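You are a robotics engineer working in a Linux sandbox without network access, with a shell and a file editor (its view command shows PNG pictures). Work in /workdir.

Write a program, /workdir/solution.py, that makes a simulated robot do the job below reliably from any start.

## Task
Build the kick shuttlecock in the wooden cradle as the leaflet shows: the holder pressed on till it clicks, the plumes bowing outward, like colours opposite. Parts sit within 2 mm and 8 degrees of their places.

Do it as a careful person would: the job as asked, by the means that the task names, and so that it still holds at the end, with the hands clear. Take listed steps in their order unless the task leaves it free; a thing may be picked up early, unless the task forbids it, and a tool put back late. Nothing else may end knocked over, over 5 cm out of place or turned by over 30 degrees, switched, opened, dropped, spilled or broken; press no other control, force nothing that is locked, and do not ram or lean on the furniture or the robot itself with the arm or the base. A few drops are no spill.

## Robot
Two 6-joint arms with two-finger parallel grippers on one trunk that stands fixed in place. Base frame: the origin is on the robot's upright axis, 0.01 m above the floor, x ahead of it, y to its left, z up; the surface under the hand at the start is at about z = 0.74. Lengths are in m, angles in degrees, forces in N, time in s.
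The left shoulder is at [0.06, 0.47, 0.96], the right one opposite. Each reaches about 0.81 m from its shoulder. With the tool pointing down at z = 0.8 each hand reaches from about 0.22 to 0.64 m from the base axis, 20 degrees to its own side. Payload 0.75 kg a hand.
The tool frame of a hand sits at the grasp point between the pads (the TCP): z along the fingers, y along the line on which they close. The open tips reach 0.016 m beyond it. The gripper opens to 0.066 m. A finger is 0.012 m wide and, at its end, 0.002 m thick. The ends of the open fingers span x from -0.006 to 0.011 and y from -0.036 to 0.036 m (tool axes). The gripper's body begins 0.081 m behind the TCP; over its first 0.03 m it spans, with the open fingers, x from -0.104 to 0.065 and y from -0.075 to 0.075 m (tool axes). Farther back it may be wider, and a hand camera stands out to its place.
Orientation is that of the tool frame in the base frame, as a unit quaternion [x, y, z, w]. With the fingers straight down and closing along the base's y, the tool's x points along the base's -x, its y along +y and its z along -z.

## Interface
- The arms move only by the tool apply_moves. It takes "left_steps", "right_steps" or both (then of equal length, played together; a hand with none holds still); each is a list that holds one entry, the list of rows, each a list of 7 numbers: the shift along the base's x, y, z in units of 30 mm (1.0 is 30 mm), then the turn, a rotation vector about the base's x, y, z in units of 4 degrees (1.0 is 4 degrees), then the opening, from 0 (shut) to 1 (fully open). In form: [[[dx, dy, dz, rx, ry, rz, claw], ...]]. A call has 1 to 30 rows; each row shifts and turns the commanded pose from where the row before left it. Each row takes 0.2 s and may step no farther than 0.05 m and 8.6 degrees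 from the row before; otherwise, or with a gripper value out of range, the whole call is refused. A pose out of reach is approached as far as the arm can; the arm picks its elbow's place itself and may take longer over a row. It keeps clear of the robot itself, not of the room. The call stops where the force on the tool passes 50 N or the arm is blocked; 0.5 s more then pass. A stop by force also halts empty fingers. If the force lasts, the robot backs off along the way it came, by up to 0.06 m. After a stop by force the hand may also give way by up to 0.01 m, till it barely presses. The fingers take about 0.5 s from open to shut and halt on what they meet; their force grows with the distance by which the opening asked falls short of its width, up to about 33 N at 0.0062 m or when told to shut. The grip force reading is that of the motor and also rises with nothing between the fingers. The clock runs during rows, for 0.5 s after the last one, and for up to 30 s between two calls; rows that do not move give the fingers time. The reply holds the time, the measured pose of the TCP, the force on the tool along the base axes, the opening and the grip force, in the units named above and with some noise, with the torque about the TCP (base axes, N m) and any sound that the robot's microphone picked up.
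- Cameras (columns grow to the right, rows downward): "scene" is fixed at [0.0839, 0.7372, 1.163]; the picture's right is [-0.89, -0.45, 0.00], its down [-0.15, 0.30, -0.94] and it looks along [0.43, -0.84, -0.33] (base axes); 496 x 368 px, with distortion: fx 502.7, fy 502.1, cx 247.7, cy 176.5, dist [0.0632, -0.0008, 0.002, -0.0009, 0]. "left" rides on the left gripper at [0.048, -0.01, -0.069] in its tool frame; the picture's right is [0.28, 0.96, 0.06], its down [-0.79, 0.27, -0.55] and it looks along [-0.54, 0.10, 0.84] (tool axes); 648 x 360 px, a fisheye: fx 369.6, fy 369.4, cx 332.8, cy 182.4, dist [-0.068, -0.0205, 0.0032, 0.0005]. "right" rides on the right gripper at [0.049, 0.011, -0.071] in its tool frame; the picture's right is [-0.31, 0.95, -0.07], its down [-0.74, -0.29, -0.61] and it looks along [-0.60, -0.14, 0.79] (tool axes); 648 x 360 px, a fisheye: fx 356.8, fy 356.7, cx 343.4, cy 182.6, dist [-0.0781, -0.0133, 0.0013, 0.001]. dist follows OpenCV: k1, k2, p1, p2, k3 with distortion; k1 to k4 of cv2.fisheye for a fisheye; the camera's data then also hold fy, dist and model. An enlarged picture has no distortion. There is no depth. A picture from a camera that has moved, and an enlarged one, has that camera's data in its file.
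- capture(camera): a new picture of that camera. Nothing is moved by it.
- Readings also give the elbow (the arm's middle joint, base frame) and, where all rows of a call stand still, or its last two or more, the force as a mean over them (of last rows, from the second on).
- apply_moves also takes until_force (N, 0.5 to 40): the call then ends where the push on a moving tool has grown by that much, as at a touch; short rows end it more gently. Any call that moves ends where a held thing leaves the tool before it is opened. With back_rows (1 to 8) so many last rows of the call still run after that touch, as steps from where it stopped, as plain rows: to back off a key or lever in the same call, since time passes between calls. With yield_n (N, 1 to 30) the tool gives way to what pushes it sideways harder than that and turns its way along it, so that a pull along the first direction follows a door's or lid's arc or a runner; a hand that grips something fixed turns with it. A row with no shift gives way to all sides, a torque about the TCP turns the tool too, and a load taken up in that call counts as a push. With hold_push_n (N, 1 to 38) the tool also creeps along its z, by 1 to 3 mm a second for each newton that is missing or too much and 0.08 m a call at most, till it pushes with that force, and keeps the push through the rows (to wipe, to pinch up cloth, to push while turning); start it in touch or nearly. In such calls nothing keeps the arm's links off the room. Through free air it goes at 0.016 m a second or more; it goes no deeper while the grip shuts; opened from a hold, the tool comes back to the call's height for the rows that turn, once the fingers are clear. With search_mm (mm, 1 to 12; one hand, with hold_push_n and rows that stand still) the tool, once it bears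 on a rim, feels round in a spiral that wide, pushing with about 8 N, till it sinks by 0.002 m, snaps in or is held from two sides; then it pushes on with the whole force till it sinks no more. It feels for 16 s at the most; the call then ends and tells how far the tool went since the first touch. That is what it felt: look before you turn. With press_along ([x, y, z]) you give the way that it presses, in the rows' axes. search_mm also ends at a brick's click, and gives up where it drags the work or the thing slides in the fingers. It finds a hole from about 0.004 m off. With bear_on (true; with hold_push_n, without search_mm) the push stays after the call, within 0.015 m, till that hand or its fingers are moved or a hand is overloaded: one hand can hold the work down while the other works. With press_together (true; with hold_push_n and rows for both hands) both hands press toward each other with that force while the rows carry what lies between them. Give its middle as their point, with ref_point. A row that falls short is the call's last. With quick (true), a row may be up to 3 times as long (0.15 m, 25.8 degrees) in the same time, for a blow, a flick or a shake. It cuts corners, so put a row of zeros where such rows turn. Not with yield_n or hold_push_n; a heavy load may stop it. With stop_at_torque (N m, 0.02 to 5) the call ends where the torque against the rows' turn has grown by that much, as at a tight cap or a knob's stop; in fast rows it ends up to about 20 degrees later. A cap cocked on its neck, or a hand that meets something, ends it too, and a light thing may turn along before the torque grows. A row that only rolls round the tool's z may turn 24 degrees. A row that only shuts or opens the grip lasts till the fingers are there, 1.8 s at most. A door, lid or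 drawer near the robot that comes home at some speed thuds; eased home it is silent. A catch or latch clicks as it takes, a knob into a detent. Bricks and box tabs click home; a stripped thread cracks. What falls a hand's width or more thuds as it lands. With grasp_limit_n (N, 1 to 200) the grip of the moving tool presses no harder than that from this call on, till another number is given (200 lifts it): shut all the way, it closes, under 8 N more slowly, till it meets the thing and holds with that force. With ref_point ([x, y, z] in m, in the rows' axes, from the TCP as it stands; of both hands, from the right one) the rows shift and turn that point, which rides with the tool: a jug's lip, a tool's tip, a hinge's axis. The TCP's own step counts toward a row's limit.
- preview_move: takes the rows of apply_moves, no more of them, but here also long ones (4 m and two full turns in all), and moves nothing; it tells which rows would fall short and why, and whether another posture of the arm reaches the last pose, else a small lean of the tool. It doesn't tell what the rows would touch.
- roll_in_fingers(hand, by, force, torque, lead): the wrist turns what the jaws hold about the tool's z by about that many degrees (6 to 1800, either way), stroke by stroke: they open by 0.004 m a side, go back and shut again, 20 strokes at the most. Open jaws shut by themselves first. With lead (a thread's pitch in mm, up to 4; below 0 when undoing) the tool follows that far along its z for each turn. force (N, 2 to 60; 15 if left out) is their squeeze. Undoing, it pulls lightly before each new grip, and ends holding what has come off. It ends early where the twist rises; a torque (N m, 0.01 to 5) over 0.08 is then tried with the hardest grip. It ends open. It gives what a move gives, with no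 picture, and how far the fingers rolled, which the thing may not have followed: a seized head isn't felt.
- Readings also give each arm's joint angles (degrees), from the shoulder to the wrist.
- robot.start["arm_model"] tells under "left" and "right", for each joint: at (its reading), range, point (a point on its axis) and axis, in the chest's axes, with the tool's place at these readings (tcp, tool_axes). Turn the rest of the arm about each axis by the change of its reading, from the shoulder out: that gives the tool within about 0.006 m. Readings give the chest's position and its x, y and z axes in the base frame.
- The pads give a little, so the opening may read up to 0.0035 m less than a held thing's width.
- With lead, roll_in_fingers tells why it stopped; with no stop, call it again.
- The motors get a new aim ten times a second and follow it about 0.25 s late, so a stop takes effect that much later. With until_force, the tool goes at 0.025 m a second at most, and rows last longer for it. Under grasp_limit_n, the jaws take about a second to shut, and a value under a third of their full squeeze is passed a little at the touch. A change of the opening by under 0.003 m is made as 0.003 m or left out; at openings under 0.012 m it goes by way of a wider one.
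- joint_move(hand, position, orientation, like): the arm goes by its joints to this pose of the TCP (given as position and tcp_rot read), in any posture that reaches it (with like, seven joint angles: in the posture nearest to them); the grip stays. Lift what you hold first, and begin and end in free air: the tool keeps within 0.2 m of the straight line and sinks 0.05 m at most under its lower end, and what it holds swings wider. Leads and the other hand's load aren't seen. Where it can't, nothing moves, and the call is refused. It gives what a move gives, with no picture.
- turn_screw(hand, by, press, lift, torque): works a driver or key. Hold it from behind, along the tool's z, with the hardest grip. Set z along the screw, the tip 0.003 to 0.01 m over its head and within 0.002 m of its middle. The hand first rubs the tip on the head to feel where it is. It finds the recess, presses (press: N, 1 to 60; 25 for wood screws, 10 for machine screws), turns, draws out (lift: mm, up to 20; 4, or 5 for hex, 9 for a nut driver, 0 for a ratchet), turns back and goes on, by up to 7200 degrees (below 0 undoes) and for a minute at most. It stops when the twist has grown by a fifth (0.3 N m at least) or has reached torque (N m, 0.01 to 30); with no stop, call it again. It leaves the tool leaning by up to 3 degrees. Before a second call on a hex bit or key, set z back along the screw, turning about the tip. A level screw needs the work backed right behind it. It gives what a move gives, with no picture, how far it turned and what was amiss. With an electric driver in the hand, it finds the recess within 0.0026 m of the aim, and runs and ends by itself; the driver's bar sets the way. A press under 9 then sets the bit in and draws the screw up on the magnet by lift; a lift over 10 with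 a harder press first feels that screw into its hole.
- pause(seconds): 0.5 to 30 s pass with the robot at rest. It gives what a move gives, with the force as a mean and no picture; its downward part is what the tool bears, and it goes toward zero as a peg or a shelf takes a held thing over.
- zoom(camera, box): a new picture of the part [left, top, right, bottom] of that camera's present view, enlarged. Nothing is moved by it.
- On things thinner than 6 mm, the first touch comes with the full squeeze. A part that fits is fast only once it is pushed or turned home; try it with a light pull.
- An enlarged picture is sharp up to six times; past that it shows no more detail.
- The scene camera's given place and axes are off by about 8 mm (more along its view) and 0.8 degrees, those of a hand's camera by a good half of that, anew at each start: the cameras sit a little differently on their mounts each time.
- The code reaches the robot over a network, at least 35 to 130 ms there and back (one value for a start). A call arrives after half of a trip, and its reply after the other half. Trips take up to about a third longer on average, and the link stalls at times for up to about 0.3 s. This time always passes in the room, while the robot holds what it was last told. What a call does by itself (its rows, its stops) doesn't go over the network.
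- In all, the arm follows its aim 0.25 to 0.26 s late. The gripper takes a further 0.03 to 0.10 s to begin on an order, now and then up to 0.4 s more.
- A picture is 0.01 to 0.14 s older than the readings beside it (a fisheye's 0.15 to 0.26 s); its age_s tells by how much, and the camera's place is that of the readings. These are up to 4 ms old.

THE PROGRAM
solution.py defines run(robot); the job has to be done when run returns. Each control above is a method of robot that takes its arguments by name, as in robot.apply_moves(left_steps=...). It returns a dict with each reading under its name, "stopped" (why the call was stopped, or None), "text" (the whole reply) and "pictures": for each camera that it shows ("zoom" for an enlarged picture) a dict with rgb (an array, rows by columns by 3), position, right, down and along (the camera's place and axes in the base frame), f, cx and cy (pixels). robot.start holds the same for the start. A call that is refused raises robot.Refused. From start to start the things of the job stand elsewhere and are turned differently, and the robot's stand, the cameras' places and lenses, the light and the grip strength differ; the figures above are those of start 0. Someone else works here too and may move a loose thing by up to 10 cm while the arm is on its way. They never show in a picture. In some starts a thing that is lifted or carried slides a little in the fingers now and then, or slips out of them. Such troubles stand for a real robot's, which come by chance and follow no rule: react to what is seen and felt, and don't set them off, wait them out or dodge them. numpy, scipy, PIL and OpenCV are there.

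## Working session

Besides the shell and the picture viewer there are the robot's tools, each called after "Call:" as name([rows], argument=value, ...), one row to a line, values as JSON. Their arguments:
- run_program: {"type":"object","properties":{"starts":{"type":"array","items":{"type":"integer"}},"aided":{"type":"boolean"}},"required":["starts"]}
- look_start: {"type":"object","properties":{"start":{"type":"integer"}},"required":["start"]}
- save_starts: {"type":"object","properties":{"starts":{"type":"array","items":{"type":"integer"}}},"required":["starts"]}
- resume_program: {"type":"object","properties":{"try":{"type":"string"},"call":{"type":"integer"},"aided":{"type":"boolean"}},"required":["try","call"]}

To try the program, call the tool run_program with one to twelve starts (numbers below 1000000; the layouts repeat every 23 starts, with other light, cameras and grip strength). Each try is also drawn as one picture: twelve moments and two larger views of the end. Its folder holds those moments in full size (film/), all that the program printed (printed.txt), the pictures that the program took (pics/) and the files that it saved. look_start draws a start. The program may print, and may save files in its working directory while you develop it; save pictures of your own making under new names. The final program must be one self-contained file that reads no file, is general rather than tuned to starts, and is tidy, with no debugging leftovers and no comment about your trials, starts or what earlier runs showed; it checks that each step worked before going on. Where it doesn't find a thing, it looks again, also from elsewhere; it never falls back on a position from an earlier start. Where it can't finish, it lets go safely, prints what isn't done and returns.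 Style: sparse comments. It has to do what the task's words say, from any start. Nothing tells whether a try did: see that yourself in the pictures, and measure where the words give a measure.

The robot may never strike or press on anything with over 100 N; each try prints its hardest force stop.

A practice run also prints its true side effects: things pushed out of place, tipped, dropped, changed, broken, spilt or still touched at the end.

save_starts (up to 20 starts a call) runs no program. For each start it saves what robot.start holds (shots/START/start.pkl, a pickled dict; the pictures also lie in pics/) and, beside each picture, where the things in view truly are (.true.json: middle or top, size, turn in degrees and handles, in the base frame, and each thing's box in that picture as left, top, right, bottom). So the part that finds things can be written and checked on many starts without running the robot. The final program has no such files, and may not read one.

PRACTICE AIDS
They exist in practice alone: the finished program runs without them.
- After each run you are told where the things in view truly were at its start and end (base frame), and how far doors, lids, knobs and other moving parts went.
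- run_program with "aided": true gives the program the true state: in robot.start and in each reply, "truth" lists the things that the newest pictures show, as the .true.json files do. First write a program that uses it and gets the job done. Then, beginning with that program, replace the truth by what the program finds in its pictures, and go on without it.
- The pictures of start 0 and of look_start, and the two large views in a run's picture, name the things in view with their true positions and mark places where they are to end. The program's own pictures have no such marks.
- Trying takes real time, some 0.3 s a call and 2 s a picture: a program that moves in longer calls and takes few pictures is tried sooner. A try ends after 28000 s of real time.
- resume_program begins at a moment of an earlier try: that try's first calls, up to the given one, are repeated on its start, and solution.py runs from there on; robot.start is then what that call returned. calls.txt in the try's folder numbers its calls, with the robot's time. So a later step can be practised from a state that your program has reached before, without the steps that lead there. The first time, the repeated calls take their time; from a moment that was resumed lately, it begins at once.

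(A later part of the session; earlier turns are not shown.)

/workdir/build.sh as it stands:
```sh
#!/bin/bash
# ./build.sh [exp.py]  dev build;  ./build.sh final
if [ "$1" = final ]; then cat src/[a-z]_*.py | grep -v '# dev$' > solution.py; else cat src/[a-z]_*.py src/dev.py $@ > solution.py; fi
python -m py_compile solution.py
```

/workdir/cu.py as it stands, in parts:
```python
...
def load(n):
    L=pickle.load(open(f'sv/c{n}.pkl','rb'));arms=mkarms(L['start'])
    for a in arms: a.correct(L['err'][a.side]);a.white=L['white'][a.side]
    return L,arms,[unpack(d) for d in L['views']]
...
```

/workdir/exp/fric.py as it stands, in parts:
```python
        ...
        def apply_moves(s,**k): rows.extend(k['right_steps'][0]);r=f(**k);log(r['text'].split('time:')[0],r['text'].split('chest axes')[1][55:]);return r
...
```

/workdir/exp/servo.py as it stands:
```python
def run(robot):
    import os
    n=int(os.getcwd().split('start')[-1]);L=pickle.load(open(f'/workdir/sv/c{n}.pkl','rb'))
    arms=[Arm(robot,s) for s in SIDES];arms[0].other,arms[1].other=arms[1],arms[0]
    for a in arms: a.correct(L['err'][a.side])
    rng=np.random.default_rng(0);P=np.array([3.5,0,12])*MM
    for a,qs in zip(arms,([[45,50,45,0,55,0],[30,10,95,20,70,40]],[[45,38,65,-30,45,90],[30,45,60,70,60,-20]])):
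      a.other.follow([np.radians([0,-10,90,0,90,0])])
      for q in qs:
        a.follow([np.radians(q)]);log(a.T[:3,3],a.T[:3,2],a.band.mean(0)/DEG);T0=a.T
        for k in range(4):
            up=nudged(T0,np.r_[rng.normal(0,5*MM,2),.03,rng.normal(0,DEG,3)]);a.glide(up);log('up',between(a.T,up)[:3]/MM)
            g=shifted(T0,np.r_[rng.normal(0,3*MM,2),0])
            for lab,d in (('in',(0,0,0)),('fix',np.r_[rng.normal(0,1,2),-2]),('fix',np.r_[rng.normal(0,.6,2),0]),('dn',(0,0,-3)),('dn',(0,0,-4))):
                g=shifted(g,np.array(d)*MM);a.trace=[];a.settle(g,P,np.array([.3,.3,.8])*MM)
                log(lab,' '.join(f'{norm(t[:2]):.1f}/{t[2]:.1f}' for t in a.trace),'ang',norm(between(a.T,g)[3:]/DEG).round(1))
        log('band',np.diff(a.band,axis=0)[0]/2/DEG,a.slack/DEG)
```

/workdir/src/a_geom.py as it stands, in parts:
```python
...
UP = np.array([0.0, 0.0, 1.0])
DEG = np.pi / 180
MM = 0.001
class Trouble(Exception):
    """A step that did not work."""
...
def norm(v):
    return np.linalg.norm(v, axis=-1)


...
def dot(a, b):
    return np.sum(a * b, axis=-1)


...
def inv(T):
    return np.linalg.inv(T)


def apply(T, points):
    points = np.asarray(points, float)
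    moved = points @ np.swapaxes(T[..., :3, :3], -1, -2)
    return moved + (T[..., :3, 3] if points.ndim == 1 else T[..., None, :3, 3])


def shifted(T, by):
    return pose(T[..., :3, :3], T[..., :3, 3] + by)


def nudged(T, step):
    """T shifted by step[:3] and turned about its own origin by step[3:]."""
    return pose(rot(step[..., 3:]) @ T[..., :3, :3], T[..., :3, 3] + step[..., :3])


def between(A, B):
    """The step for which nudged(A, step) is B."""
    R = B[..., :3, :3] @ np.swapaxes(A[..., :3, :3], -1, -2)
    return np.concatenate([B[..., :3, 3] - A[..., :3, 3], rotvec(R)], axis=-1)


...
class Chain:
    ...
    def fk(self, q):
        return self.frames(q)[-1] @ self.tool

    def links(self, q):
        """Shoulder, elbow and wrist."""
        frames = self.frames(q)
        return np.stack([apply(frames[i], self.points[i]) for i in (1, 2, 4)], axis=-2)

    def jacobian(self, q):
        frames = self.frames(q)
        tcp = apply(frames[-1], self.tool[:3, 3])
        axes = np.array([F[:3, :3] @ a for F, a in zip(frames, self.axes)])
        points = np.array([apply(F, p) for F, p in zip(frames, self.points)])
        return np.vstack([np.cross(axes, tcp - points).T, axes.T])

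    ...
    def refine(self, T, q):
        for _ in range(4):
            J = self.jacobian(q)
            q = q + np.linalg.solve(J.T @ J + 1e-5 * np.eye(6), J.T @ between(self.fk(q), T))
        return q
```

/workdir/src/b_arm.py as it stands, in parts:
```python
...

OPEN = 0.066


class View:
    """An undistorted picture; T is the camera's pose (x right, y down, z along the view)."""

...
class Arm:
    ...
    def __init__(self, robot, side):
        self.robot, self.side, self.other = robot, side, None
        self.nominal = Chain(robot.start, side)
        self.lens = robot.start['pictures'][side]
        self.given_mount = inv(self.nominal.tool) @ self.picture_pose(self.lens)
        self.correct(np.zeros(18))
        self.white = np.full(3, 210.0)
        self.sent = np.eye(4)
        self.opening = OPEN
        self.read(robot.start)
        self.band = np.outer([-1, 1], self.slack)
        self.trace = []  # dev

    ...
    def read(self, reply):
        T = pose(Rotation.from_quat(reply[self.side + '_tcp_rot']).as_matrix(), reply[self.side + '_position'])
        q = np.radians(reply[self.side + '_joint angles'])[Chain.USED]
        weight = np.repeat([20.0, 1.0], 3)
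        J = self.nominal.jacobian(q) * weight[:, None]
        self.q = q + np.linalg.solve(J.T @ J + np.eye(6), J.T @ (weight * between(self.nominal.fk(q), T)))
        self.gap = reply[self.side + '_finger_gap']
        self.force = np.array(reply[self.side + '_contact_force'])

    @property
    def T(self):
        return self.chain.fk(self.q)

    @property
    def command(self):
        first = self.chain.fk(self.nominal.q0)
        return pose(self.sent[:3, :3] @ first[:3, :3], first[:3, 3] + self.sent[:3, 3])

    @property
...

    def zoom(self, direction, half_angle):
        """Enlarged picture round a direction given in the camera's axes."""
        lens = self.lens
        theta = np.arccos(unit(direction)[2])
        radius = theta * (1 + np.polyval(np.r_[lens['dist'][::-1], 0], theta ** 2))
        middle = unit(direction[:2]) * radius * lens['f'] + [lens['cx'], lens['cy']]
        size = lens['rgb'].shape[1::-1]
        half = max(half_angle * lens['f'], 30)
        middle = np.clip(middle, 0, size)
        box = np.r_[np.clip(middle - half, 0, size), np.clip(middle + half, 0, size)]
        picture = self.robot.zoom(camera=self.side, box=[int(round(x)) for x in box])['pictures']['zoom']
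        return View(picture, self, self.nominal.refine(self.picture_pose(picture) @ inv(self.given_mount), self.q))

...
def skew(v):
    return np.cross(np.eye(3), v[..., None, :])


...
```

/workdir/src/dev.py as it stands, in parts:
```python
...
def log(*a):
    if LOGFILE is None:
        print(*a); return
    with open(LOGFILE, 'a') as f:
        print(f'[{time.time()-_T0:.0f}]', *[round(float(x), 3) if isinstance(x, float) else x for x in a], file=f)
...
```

```bash
cd /workdir
python - <<'E'
s=open('src/b_arm.py').read()
a=s.index("    @property\n    def command(self)");b=s.index("    def zoom(self")
s=s[:a]+'''    def sag(self, q):
        """How far the arm's own weight bends each joint."""
        shoulder, elbow, wrist = self.nominal.links(q)
        levers = SAG @ [elbow - shoulder, wrist - elbow, self.nominal.fk(q)[:3, 2]]
        return dot(np.cross(UP, levers), self.nominal.jacobian(q)[3:].T)

    def slack(self, q):
        """Half of each joint's dead band, which grows with its load."""
        out = norm((self.nominal.links(q)[2] - self.nominal.shoulder)[:2])
        return np.array([0.25, 0.25 + 1.7 * out ** 2, 0.36, 0.12, 0.09, 0.25]) * DEG

    @property
    def aim(self):
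        return self.nominal.refine(self.command, self.q)

    @property
    def lead(self):
        """How far each joint's aim is ahead of it."""
        return self.aim + self.sag(self.q) - self.q

    def forget_bands(self):
        slack = self.slack(self.q)
        self.band = np.outer([-1, 1], slack)
        self.doubt = np.kron(np.ones((2, 2)), np.eye(6) * (0.1 * DEG) ** 2) + np.kron(2 * np.eye(2) - 1, np.diag(slack / 5) ** 2)

    def play(self, poses, **options):
        """Sends the commanded pose through these poses, one row each."""
        before, aim, command = self.q, self.aim, self.command
        for first in range(0, len(poses), 30):
            rows = []
            for T in poses[first:first + 30]:
                step = between(self.command, T)
                step = np.r_[step[:3].round(4), (step[3:] / DEG).round(1) * DEG]
                self.command = nudged(self.command, step)
                rows.append(np.r_[step[:3] / 0.03, step[3:] / (4 * DEG), self.opening / OPEN].tolist())
            reply = self.robot.apply_moves(**{self.side + '_steps': [rows]}, **options)
            self.read(reply)
            if reply['stopped']:
                raise Trouble(f'the {self.side} arm was stopped: {reply["stopped"]}')
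        self.learn_bands(self.q - before, self.aim - aim, norm(between(command, self.command)[3:]) > 0.05 * DEG)
        return reply

    def learn_bands(self, moved, told, turned):
        """Kalman step: a joint that has just moved rests at the edge of its dead band."""
        if np.abs(moved).max() > 25 * DEG:
            self.forget_bands()
        noise = inv(self.nominal.jacobian(self.q)) * MOVE_NOISE
        drift = turned * 2 * noise[:, 3:] @ noise[:, 3:].T + np.eye(6) * (0.01 * DEG + 0.005 * norm(moved)) ** 2
        self.doubt = self.doubt + np.kron(np.ones((2, 2)), drift)
        lead, way = self.lead, np.sign(moved) * (np.abs(moved) > 0.09 * DEG) * (moved * told > 0)
        side, joint = np.nonzero([(way < 0) | (way == 0) & (lead < self.band[0]), (way > 0) | (way == 0) & (lead > self.band[1])])
        k = 6 * side + joint
        spread = self.doubt[np.ix_(k, k)] + noise[joint, :3] @ noise[joint, :3].T + np.eye(len(k)) * (0.04 * DEG) ** 2
        gain = self.doubt[:, k] @ inv(spread)
        self.band = self.band + (gain @ (lead[joint] - self.band[side, joint])).reshape(2, 6)
        self.doubt = self.doubt - gain @ self.doubt[k]

    def follow(self, path, pace=1.0):
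        """Goes through these joint positions; pace is the share of the longest row."""
        aims = [self.aim]
        for last, q in zip([self.q, *path], path):
            aims.append(q - self.sag(q) + np.clip((q - last) / DEG, -1, 1) * self.slack(q))
        fine = self.nominal.fk(np.concatenate([np.linspace(a, b, 200) for a, b in zip(aims, aims[1:])]))
        steps = between(fine[:-1], fine[1:])
        length = np.r_[0, np.cumsum(np.maximum(norm(steps[:, :3]) / 0.04, norm(steps[:, 3:]) / (6.5 * DEG)))]
        marks = np.linspace(0, length[-1], int(length[-1] / pace) + 2)[1:-1]
        self.play(list(fine[np.searchsorted(length, marks)]) + [fine[-1]] * 3)

    def glide(self, goal, row=4 * MM, **options):
        """A straight move in which each joint is told to lead by its dead band."""
        step = between(self.T, goal)
        count = int(max(norm(step[:3]) / row, norm(step[3:]) / (2 * DEG))) + 1
        path = [self.chain.refine(nudged(self.T, step * min(k / count, 1)), self.q) for k in range(count + 2)]
        need = path[-1] - self.q
        lead = np.select([need < -0.1 * DEG, need > 0.1 * DEG], self.band, self.lead)
        return self.play([self.nominal.fk(q - self.sag(q) + lead) for q in path], **options)

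    def creep(self, point, miss, within):
        """A small move of a point of the tool: the pure shift with the least expected error."""
        rng = np.random.default_rng(0)
        J = self.chain.jacobian(self.q)
        effect = J[:3] - skew(self.T[:3, :3] @ point) @ J[3:]
        told = inv(self.nominal.jacobian(self.aim))[:, :3]
        luck = rng.multivariate_normal(np.zeros(12), self.doubt, 16, check_valid='ignore').reshape(-1, 2, 6)
        luck += rng.normal(0, MOVE_NOISE[:3], (16, 1, 3)) @ told.T
        room = self.band - self.lead + np.r_[luck, -luck]
        best = np.zeros((1, 3))
        for spread in np.geomspace(norm(miss) + 4 * MM, 0.15 * MM, 5):
            shifts = np.r_[best, np.resize(best, (600, 3)) + rng.normal(0, spread, (600, 3))].round(4)
            shifts = shifts[norm(shifts) > 0.6 * MM]
            change = (shifts @ told.T)[:, None]
            cost = np.mean(norm(((change - np.clip(change, room[:, 0], room[:, 1])) @ effect.T - miss) / within) ** 2, axis=1)
            best = shifts[np.argsort(cost)[:20]]
        self.play([shifted(self.command, best[0])] * 2)

    def settle(self, goal, point, within, tries=8):
        """Brings a point of the tool to where the goal pose has it; within is the tolerance on each axis."""
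        for _ in range(tries):
            miss = apply(goal, point) - apply(self.T, point)
            if norm(miss) > 6 * MM or norm(between(self.T, goal)[3:]) > 2.5 * DEG:
                self.glide(goal)
            elif norm(miss / within) > 1:
                self.creep(point, miss, within)
            else:
                break
            self.trace.append((apply(goal, point) - apply(self.T, point)) / MM)  # dev
        return apply(goal, point) - apply(self.T, point)

'''+s[b:]
s=s.replace("""        self.band = np.outer([-1, 1], self.slack)
""","""        self.command = self.nominal.fk(self.q - self.sag(self.q))
        self.forget_bands()
""").replace("        self.sent = np.eye(4)\n","")
s=s.replace("OPEN = 0.066\n","""OPEN = 0.066
MOVE_NOISE = np.repeat([0.33 * MM, 0.15 * DEG], 3)
# Bend of each joint for each metre that the upper arm and forearm reach out, and for a level hand.
SAG = np.array([(0, 0, 0), (2.5, 2.1, 0.31), (0, 1.45, 0.1), (0, 0, 0.55), (0, 0, 0.42), (0, 0, 0)]) * DEG
""")
open('src/b_arm.py','w').write(s)
s=open('exp/servo.py').read()
s=s.replace("log('up',between(a.T,up)[:3]/MM)","D.append(('up',[between(a.T,up)[:3]/MM]))").replace("rng=np","D=[];rng=np").replace("np.array([.3,.3,.8])*MM)","np.array([.45,.45,1])*MM);D.append((lab,a.trace))")+"    pickle.dump(D,open('D.pkl','wb'))\n"
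open('exp/servo.py','w').write(s)
E
./build.sh exp/servo.py; cat > t16.py <<'E'
import pickle,glob,sys,numpy as np
np.set_printoptions(precision=2,suppress=True)
D=sum([pickle.load(open(f,'rb')) for f in glob.glob(f'runs/{sys.argv[1]}_*/D.pkl')],[])
for lab in ('up','in','fix','dn'):
    T=[np.array(t) for l,t in D if l==lab and len(t)];f=np.array([t[0] for t in T]);e=np.array([t[-1] for t in T]);p=lambda x:np.percentile(abs(x),[50,90,100])
    print(lab,len(T),'steps',p(np.array([len(t) for t in T])),'first xy',p(np.hypot(*f.T[:2])),'z',p(f[:,2]),'last xy',p(np.hypot(*e.T[:2])),'z',p(e[:,2]),'deepest',np.percentile([t[:,2].max() for t in T],[50,90,100]))
E
```

```text
(no output)
```

Call:
run_program(starts=[1,2], aided=true)

```text
start 1: the program crashed; ended at 137 s after 118 calls; force stops 0; side effects: none; picture: runs/023_start1/film.png
truly, at the start (base frame, m): rubber foot middle [0.278, -0.188, 0.763], turned -87.0 degrees; steel washer middle [0.432, -0.006, 0.768], turned -91.0 degrees; red disc middle [0.363, 0.007, 0.769], turned -102.0 degrees; yellow disc middle [0.501, -0.018, 0.769], turned 68.0 degrees; pink plume middle [0.46, 0.074, 0.754], turned 66.0 degrees; green plume middle [0.496, -0.153, 0.763], turned 50.0 degrees; pink plume middle [0.339, -0.101, 0.754], turned -174.0 degrees; green plume middle [0.576, -0.126, 0.753], turned 94.0 degrees; feather holder middle [0.272, -0.021, 0.763], turned 48.0 degrees; feather block middle [0.43, -0.223, 0.761], turned -111.0 degrees; peg board middle [0.438, -0.007, 0.762], turned -100.0 degrees; tension disc middle [0.516, 0.15, 0.77], turned 55.0 degrees; tension buffer middle [0.574, 0.108, 0.764], turned 55.0 degrees; tension disc middle [0.554, 0.203, 0.77], turned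 55.0 degrees; thread guide middle [0.636, 0.064, 0.789], turned 55.0 degrees; parts board middle [0.597, 0.132, 0.763], turned -125.0 degrees
truly, at the end (base frame, m): rubber foot middle [0.278, -0.188, 0.763], turned -87.0 degrees; steel washer middle [0.432, -0.006, 0.768], turned -91.0 degrees; red disc middle [0.363, 0.007, 0.769], turned -102.0 degrees; yellow disc middle [0.501, -0.018, 0.769], turned 68.0 degrees; pink plume middle [0.46, 0.074, 0.754], turned 66.0 degrees; green plume middle [0.496, -0.153, 0.763], turned 50.0 degrees; pink plume middle [0.339, -0.101, 0.754], turned -174.0 degrees; green plume middle [0.576, -0.126, 0.753], turned 94.0 degrees; feather holder middle [0.272, -0.021, 0.763], turned 48.0 degrees; thread guide middle [0.636, 0.064, 0.789], turned 55.0 degrees; peg board middle [0.438, -0.007, 0.762], turned -100.0 degrees; tension buffer middle [0.574, 0.108, 0.764], turned 55.0 degrees; tension disc middle [0.516, 0.15, 0.77], turned 55.0 degrees; parts board middle [0.597, 0.132, 0.763], turned -125.0 degrees; brass pillar middle [0.612, 0.161, 0.773], turned 55.0 degrees; brass thumb nut middle [0.673, 0.115, 0.766], turned 55.0 degrees
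Traceback (most recent call last):
  File "solution.py", line 995, in run
    log('band',np.diff(a.band,axis=0)[0]/2/DEG,a.slack/DEG)
                                               ~~~~~~~^~~~
TypeError: unsupported operand type(s) for /: 'method' and 'float'

start 2: the program crashed; ended at 115 s after 95 calls; force stops 0; side effects: none; picture: runs/023_start2/film.png
truly, at the start (base frame, m): rubber foot middle [0.503, 0.018, 0.762], turned -94.0 degrees; steel washer middle [0.465, 0.093, 0.768], turned 125.0 degrees; red disc middle [0.398, 0.092, 0.768], turned 106.0 degrees; yellow disc middle [0.533, 0.095, 0.768], turned 99.0 degrees; pink plume middle [0.586, -0.189, 0.755], turned 61.0 degrees; green plume middle [0.265, -0.129, 0.755], turned 133.0 degrees; pink plume middle [0.34, 0.03, 0.755], turned -150.0 degrees; green plume middle [0.49, -0.072, 0.755], turned 81.0 degrees; feather holder middle [0.3, 0.106, 0.762], turned 52.0 degrees; feather block middle [0.398, -0.156, 0.76], turned -98.0 degrees; peg board middle [0.471, 0.093, 0.761], turned -89.0 degrees; tension disc middle [0.567, 0.215, 0.769], turned 95.0 degrees; tension disc middle [0.562, 0.276, 0.769], turned 95.0 degrees; tension buffer middle [0.634, 0.221, 0.764], turned 95.0 degrees; brass pillar middle [0.629, 0.282, 0.773], turned 95.0 degrees; parts board middle [0.636, 0.252, 0.762], turned -85.0 degrees
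truly, at the end (base frame, m): rubber foot middle [0.503, 0.018, 0.762], turned -94.0 degrees; steel washer middle [0.465, 0.093, 0.768], turned 125.0 degrees; red disc middle [0.398, 0.092, 0.768], turned 106.0 degrees; yellow disc middle [0.533, 0.095, 0.768], turned 99.0 degrees; pink plume middle [0.586, -0.189, 0.755], turned 61.0 degrees; green plume middle [0.265, -0.129, 0.755], turned 133.0 degrees; pink plume middle [0.34, 0.03, 0.755], turned -150.0 degrees; green plume middle [0.49, -0.072, 0.755], turned 81.0 degrees; feather holder middle [0.3, 0.106, 0.762], turned 52.0 degrees; peg board middle [0.471, 0.093, 0.761], turned -89.0 degrees; tension disc middle [0.567, 0.215, 0.769], turned 95.0 degrees; feather block middle [0.398, -0.156, 0.76], turned -98.0 degrees; tension buffer middle [0.634, 0.221, 0.764], turned 95.0 degrees; thread guide middle [0.705, 0.227, 0.787], turned 95.0 degrees; tension disc middle [0.562, 0.276, 0.769], turned 95.0 degrees; parts board middle [0.636, 0.252, 0.762], turned -85.0 degrees
Traceback (most recent call last):
  File "solution.py", line 995, in run
    log('band',np.diff(a.band,axis=0)[0]/2/DEG,a.slack/DEG)
                                               ~~~~~~~^~~~
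TypeError: unsupported operand type(s) for /: 'method' and 'float'
```

```bash
cd /workdir && python t16.py 023; grep -h band runs/023*/log.txt
```

```text
Traceback (most recent call last):
  File "/workdir/t16.py", line 6, in <module>
    print(lab,len(T),'steps',p(np.array([len(t) for t in T])),'first xy',p(np.hypot(*f.T[:2])),'z',p(f[:,2]),'last xy',p(np.hypot(*e.T[:2])),'z',p(e[:,2]),'deepest',np.percentile([t[:,2].max() for t in T],[50,90,100]))
                             ~^^^^^^^^^^^^^^^^^^^^^^^^^^^^^^^
  File "/workdir/t16.py", line 5, in <lambda>
    T=[np.array(t) for l,t in D if l==lab and len(t)];f=np.array([t[0] for t in T]);e=np.array([t[-1] for t in T]);p=lambda x:np.percentile(abs(x),[50,90,100])
                                                                                                                              ~~~~~~~~~~~~~^^^^^^^^^^^^^^^^^^^^
    return _quantile_unchecked(
        a, q, axis, out, overwrite_input, method, keepdims, weights)
    return _ureduce(a,
                    func=_quantile_ureduce_func,
    ...<5 lines>...
                    overwrite_input=overwrite_input,
                    method=method)
    r = func(a, **kwargs)
    result = _quantile(arr,
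                       quantiles=q,
    ...<2 lines>...
                       out=out,
                       weights=wgt)
    slices_having_nans = np.isnan(arr[-1, ...])
                                  ~~~^^^^^^^^^
IndexError: index -1 is out of bounds for axis 0 with size 0
```

```bash
cd /workdir && sed -i 's|a.slack/DEG|a.slack(a.q)/DEG|' exp/servo.py && ./build.sh exp/servo.py && ls runs | grep '^0' | tail -2
```

```text
023_start1
023_start2
```

Call:
run_program(starts=[1,2], aided=true)

```text
start 1: the program ran to its end; ended at 368 s after 294 calls; force stops 0; side effects: none; picture: runs/024_start1/film.png
truly, at the start (base frame, m): rubber foot middle [0.278, -0.188, 0.763], turned -87.0 degrees; steel washer middle [0.432, -0.006, 0.768], turned -91.0 degrees; red disc middle [0.363, 0.007, 0.769], turned -102.0 degrees; yellow disc middle [0.501, -0.018, 0.769], turned 68.0 degrees; pink plume middle [0.46, 0.074, 0.754], turned 66.0 degrees; green plume middle [0.496, -0.153, 0.763], turned 50.0 degrees; pink plume middle [0.339, -0.101, 0.754], turned -174.0 degrees; green plume middle [0.576, -0.126, 0.753], turned 94.0 degrees; feather holder middle [0.272, -0.021, 0.763], turned 48.0 degrees; feather block middle [0.43, -0.223, 0.761], turned -111.0 degrees; peg board middle [0.438, -0.007, 0.762], turned -100.0 degrees; tension disc middle [0.516, 0.15, 0.77], turned 55.0 degrees; tension buffer middle [0.574, 0.108, 0.764], turned 55.0 degrees; tension disc middle [0.554, 0.203, 0.77], turned 55.0 degrees; thread guide middle [0.636, 0.064, 0.789], turned 55.0 degrees; parts board middle [0.597, 0.132, 0.763], turned -125.0 degrees
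truly, at the end (base frame, m): rubber foot middle [0.278, -0.188, 0.763], turned -87.0 degrees; steel washer middle [0.432, -0.006, 0.768], turned -91.0 degrees; red disc middle [0.363, 0.007, 0.769], turned -102.0 degrees; yellow disc middle [0.501, -0.018, 0.769], turned 68.0 degrees; pink plume middle [0.46, 0.074, 0.754], turned 66.0 degrees; green plume middle [0.496, -0.153, 0.763], turned 50.0 degrees; pink plume middle [0.339, -0.101, 0.754], turned -174.0 degrees; green plume middle [0.576, -0.126, 0.753], turned 94.0 degrees; feather holder middle [0.272, -0.021, 0.763], turned 48.0 degrees; thread guide middle [0.636, 0.064, 0.789], turned 55.0 degrees; peg board middle [0.438, -0.007, 0.762], turned -100.0 degrees; tension buffer middle [0.574, 0.108, 0.764], turned 55.0 degrees; tension disc middle [0.516, 0.15, 0.77], turned 55.0 degrees; parts board middle [0.597, 0.132, 0.763], turned -125.0 degrees; brass pillar middle [0.612, 0.161, 0.773], turned 55.0 degrees; brass thumb nut middle [0.673, 0.115, 0.766], turned 55.0 degrees

start 2: the program ran to its end; ended at 390 s after 314 calls; force stops 0; side effects: none; picture: runs/024_start2/film.png
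truly, at the start (base frame, m): rubber foot middle [0.503, 0.018, 0.762], turned -94.0 degrees; steel washer middle [0.465, 0.093, 0.768], turned 125.0 degrees; red disc middle [0.398, 0.092, 0.768], turned 106.0 degrees; yellow disc middle [0.533, 0.095, 0.768], turned 99.0 degrees; pink plume middle [0.586, -0.189, 0.755], turned 61.0 degrees; green plume middle [0.265, -0.129, 0.755], turned 133.0 degrees; pink plume middle [0.34, 0.03, 0.755], turned -150.0 degrees; green plume middle [0.49, -0.072, 0.755], turned 81.0 degrees; feather holder middle [0.3, 0.106, 0.762], turned 52.0 degrees; feather block middle [0.398, -0.156, 0.76], turned -98.0 degrees; peg board middle [0.471, 0.093, 0.761], turned -89.0 degrees; tension disc middle [0.567, 0.215, 0.769], turned 95.0 degrees; tension disc middle [0.562, 0.276, 0.769], turned 95.0 degrees; tension buffer middle [0.634, 0.221, 0.764], turned 95.0 degrees; brass pillar middle [0.629, 0.282, 0.773], turned 95.0 degrees; parts board middle [0.636, 0.252, 0.762], turned -85.0 degrees
truly, at the end (base frame, m): rubber foot middle [0.503, 0.018, 0.762], turned -94.0 degrees; steel washer middle [0.465, 0.093, 0.768], turned 125.0 degrees; red disc middle [0.398, 0.092, 0.768], turned 106.0 degrees; yellow disc middle [0.533, 0.095, 0.768], turned 99.0 degrees; pink plume middle [0.586, -0.189, 0.755], turned 61.0 degrees; green plume middle [0.265, -0.129, 0.755], turned 133.0 degrees; pink plume middle [0.34, 0.03, 0.755], turned -150.0 degrees; green plume middle [0.49, -0.072, 0.755], turned 81.0 degrees; feather holder middle [0.3, 0.106, 0.762], turned 52.0 degrees; peg board middle [0.471, 0.093, 0.761], turned -89.0 degrees; feather block middle [0.398, -0.156, 0.76], turned -98.0 degrees; tension disc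 middle [0.567, 0.215, 0.769], turned 95.0 degrees; tension buffer middle [0.634, 0.221, 0.764], turned 95.0 degrees; leaflet middle [0.84, -0.081, 0.893], turned -91.0 degrees; thread guide middle [0.705, 0.227, 0.787], turned 95.0 degrees; tension disc middle [0.562, 0.276, 0.769], turned 95.0 degrees
```

```bash
cd /workdir && python t16.py 024 2>&1 | tail -5; grep -h band runs/024*/log.txt
```

```text
up 32 steps [1. 1. 1.] first xy [0.94 2.23 3.42] z [0.94 2.66 4.88] last xy [0.94 2.23 3.42] z [0.94 2.66 4.88] deepest [0.51 2.66 4.88]
in 32 steps [4.  7.9 8. ] first xy [0.81 1.93 3.23] z [0.8  3.3  6.71] last xy [0.28 0.41 0.55] z [0.44 0.74 0.92] deepest [0.44 2.72 6.71]
fix 59 steps [2. 8. 8.] first xy [0.56 0.92 1.23] z [0.42 1.54 2.34] last xy [0.29 0.48 0.68] z [0.35 0.79 1.18] deepest [0.06 1.06 2.34]
dn 64 steps [2. 8. 8.] first xy [0.44 0.79 1.34] z [0.73 1.82 3.4 ] last xy [0.31 0.5  0.84] z [0.39 1.07 2.43] deepest [-0.01  0.99  3.27]
[68] band [0.31 0.81 0.43 0.12 0.11 0.28] [0.25 0.78 0.36 0.12 0.09 0.25]
[100] band [0.3  0.6  0.5  0.11 0.1  0.27] [0.25 0.52 0.36 0.12 0.09 0.25]
[138] band [0.35 0.73 0.49 0.11 0.1  0.32] [0.25 0.71 0.36 0.12 0.09 0.25]
[166] band [0.36 0.8  0.54 0.14 0.1  0.35] [0.25 0.76 0.36 0.12 0.09 0.25]
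[54] band [0.27 0.83 0.39 0.09 0.1  0.24] [0.25 0.79 0.36 0.12 0.09 0.25]
[93] band [0.28 0.59 0.49 0.13 0.09 0.28] [0.25 0.52 0.36 0.12 0.09 0.25]
[142] band [0.29 0.84 0.43 0.09 0.11 0.23] [0.25 0.71 0.36 0.12 0.09 0.25]
[175] band [0.28 0.82 0.43 0.15 0.08 0.24] [0.25 0.76 0.36 0.12 0.09 0.25]
```

```bash
cd /workdir; ls; wc -l src/*.py; cat build.sh
```

```text
__pycache__
build.sh
cu.py
exp
lib.py
mont.py
old
pics
plot.py
runs
shapefit.py
shots
solution.py
src
start0
sv
t12.py
t14.py
t15.py
t16.py
t6.py
v
  162 src/a_geom.py
  334 src/b_arm.py
  109 src/c_shape.py
  167 src/d_fit.py
   32 src/dev.py
  123 src/e_find.py
   51 src/f_room.py
  978 total
#!/bin/bash
# ./build.sh [exp.py]  dev build;  ./build.sh final
if [ "$1" = final ]; then cat src/[a-z]_*.py | grep -v '# dev$' > solution.py; else cat src/[a-z]_*.py src/dev.py $@ > solution.py; fi
python -m py_compile solution.py
```

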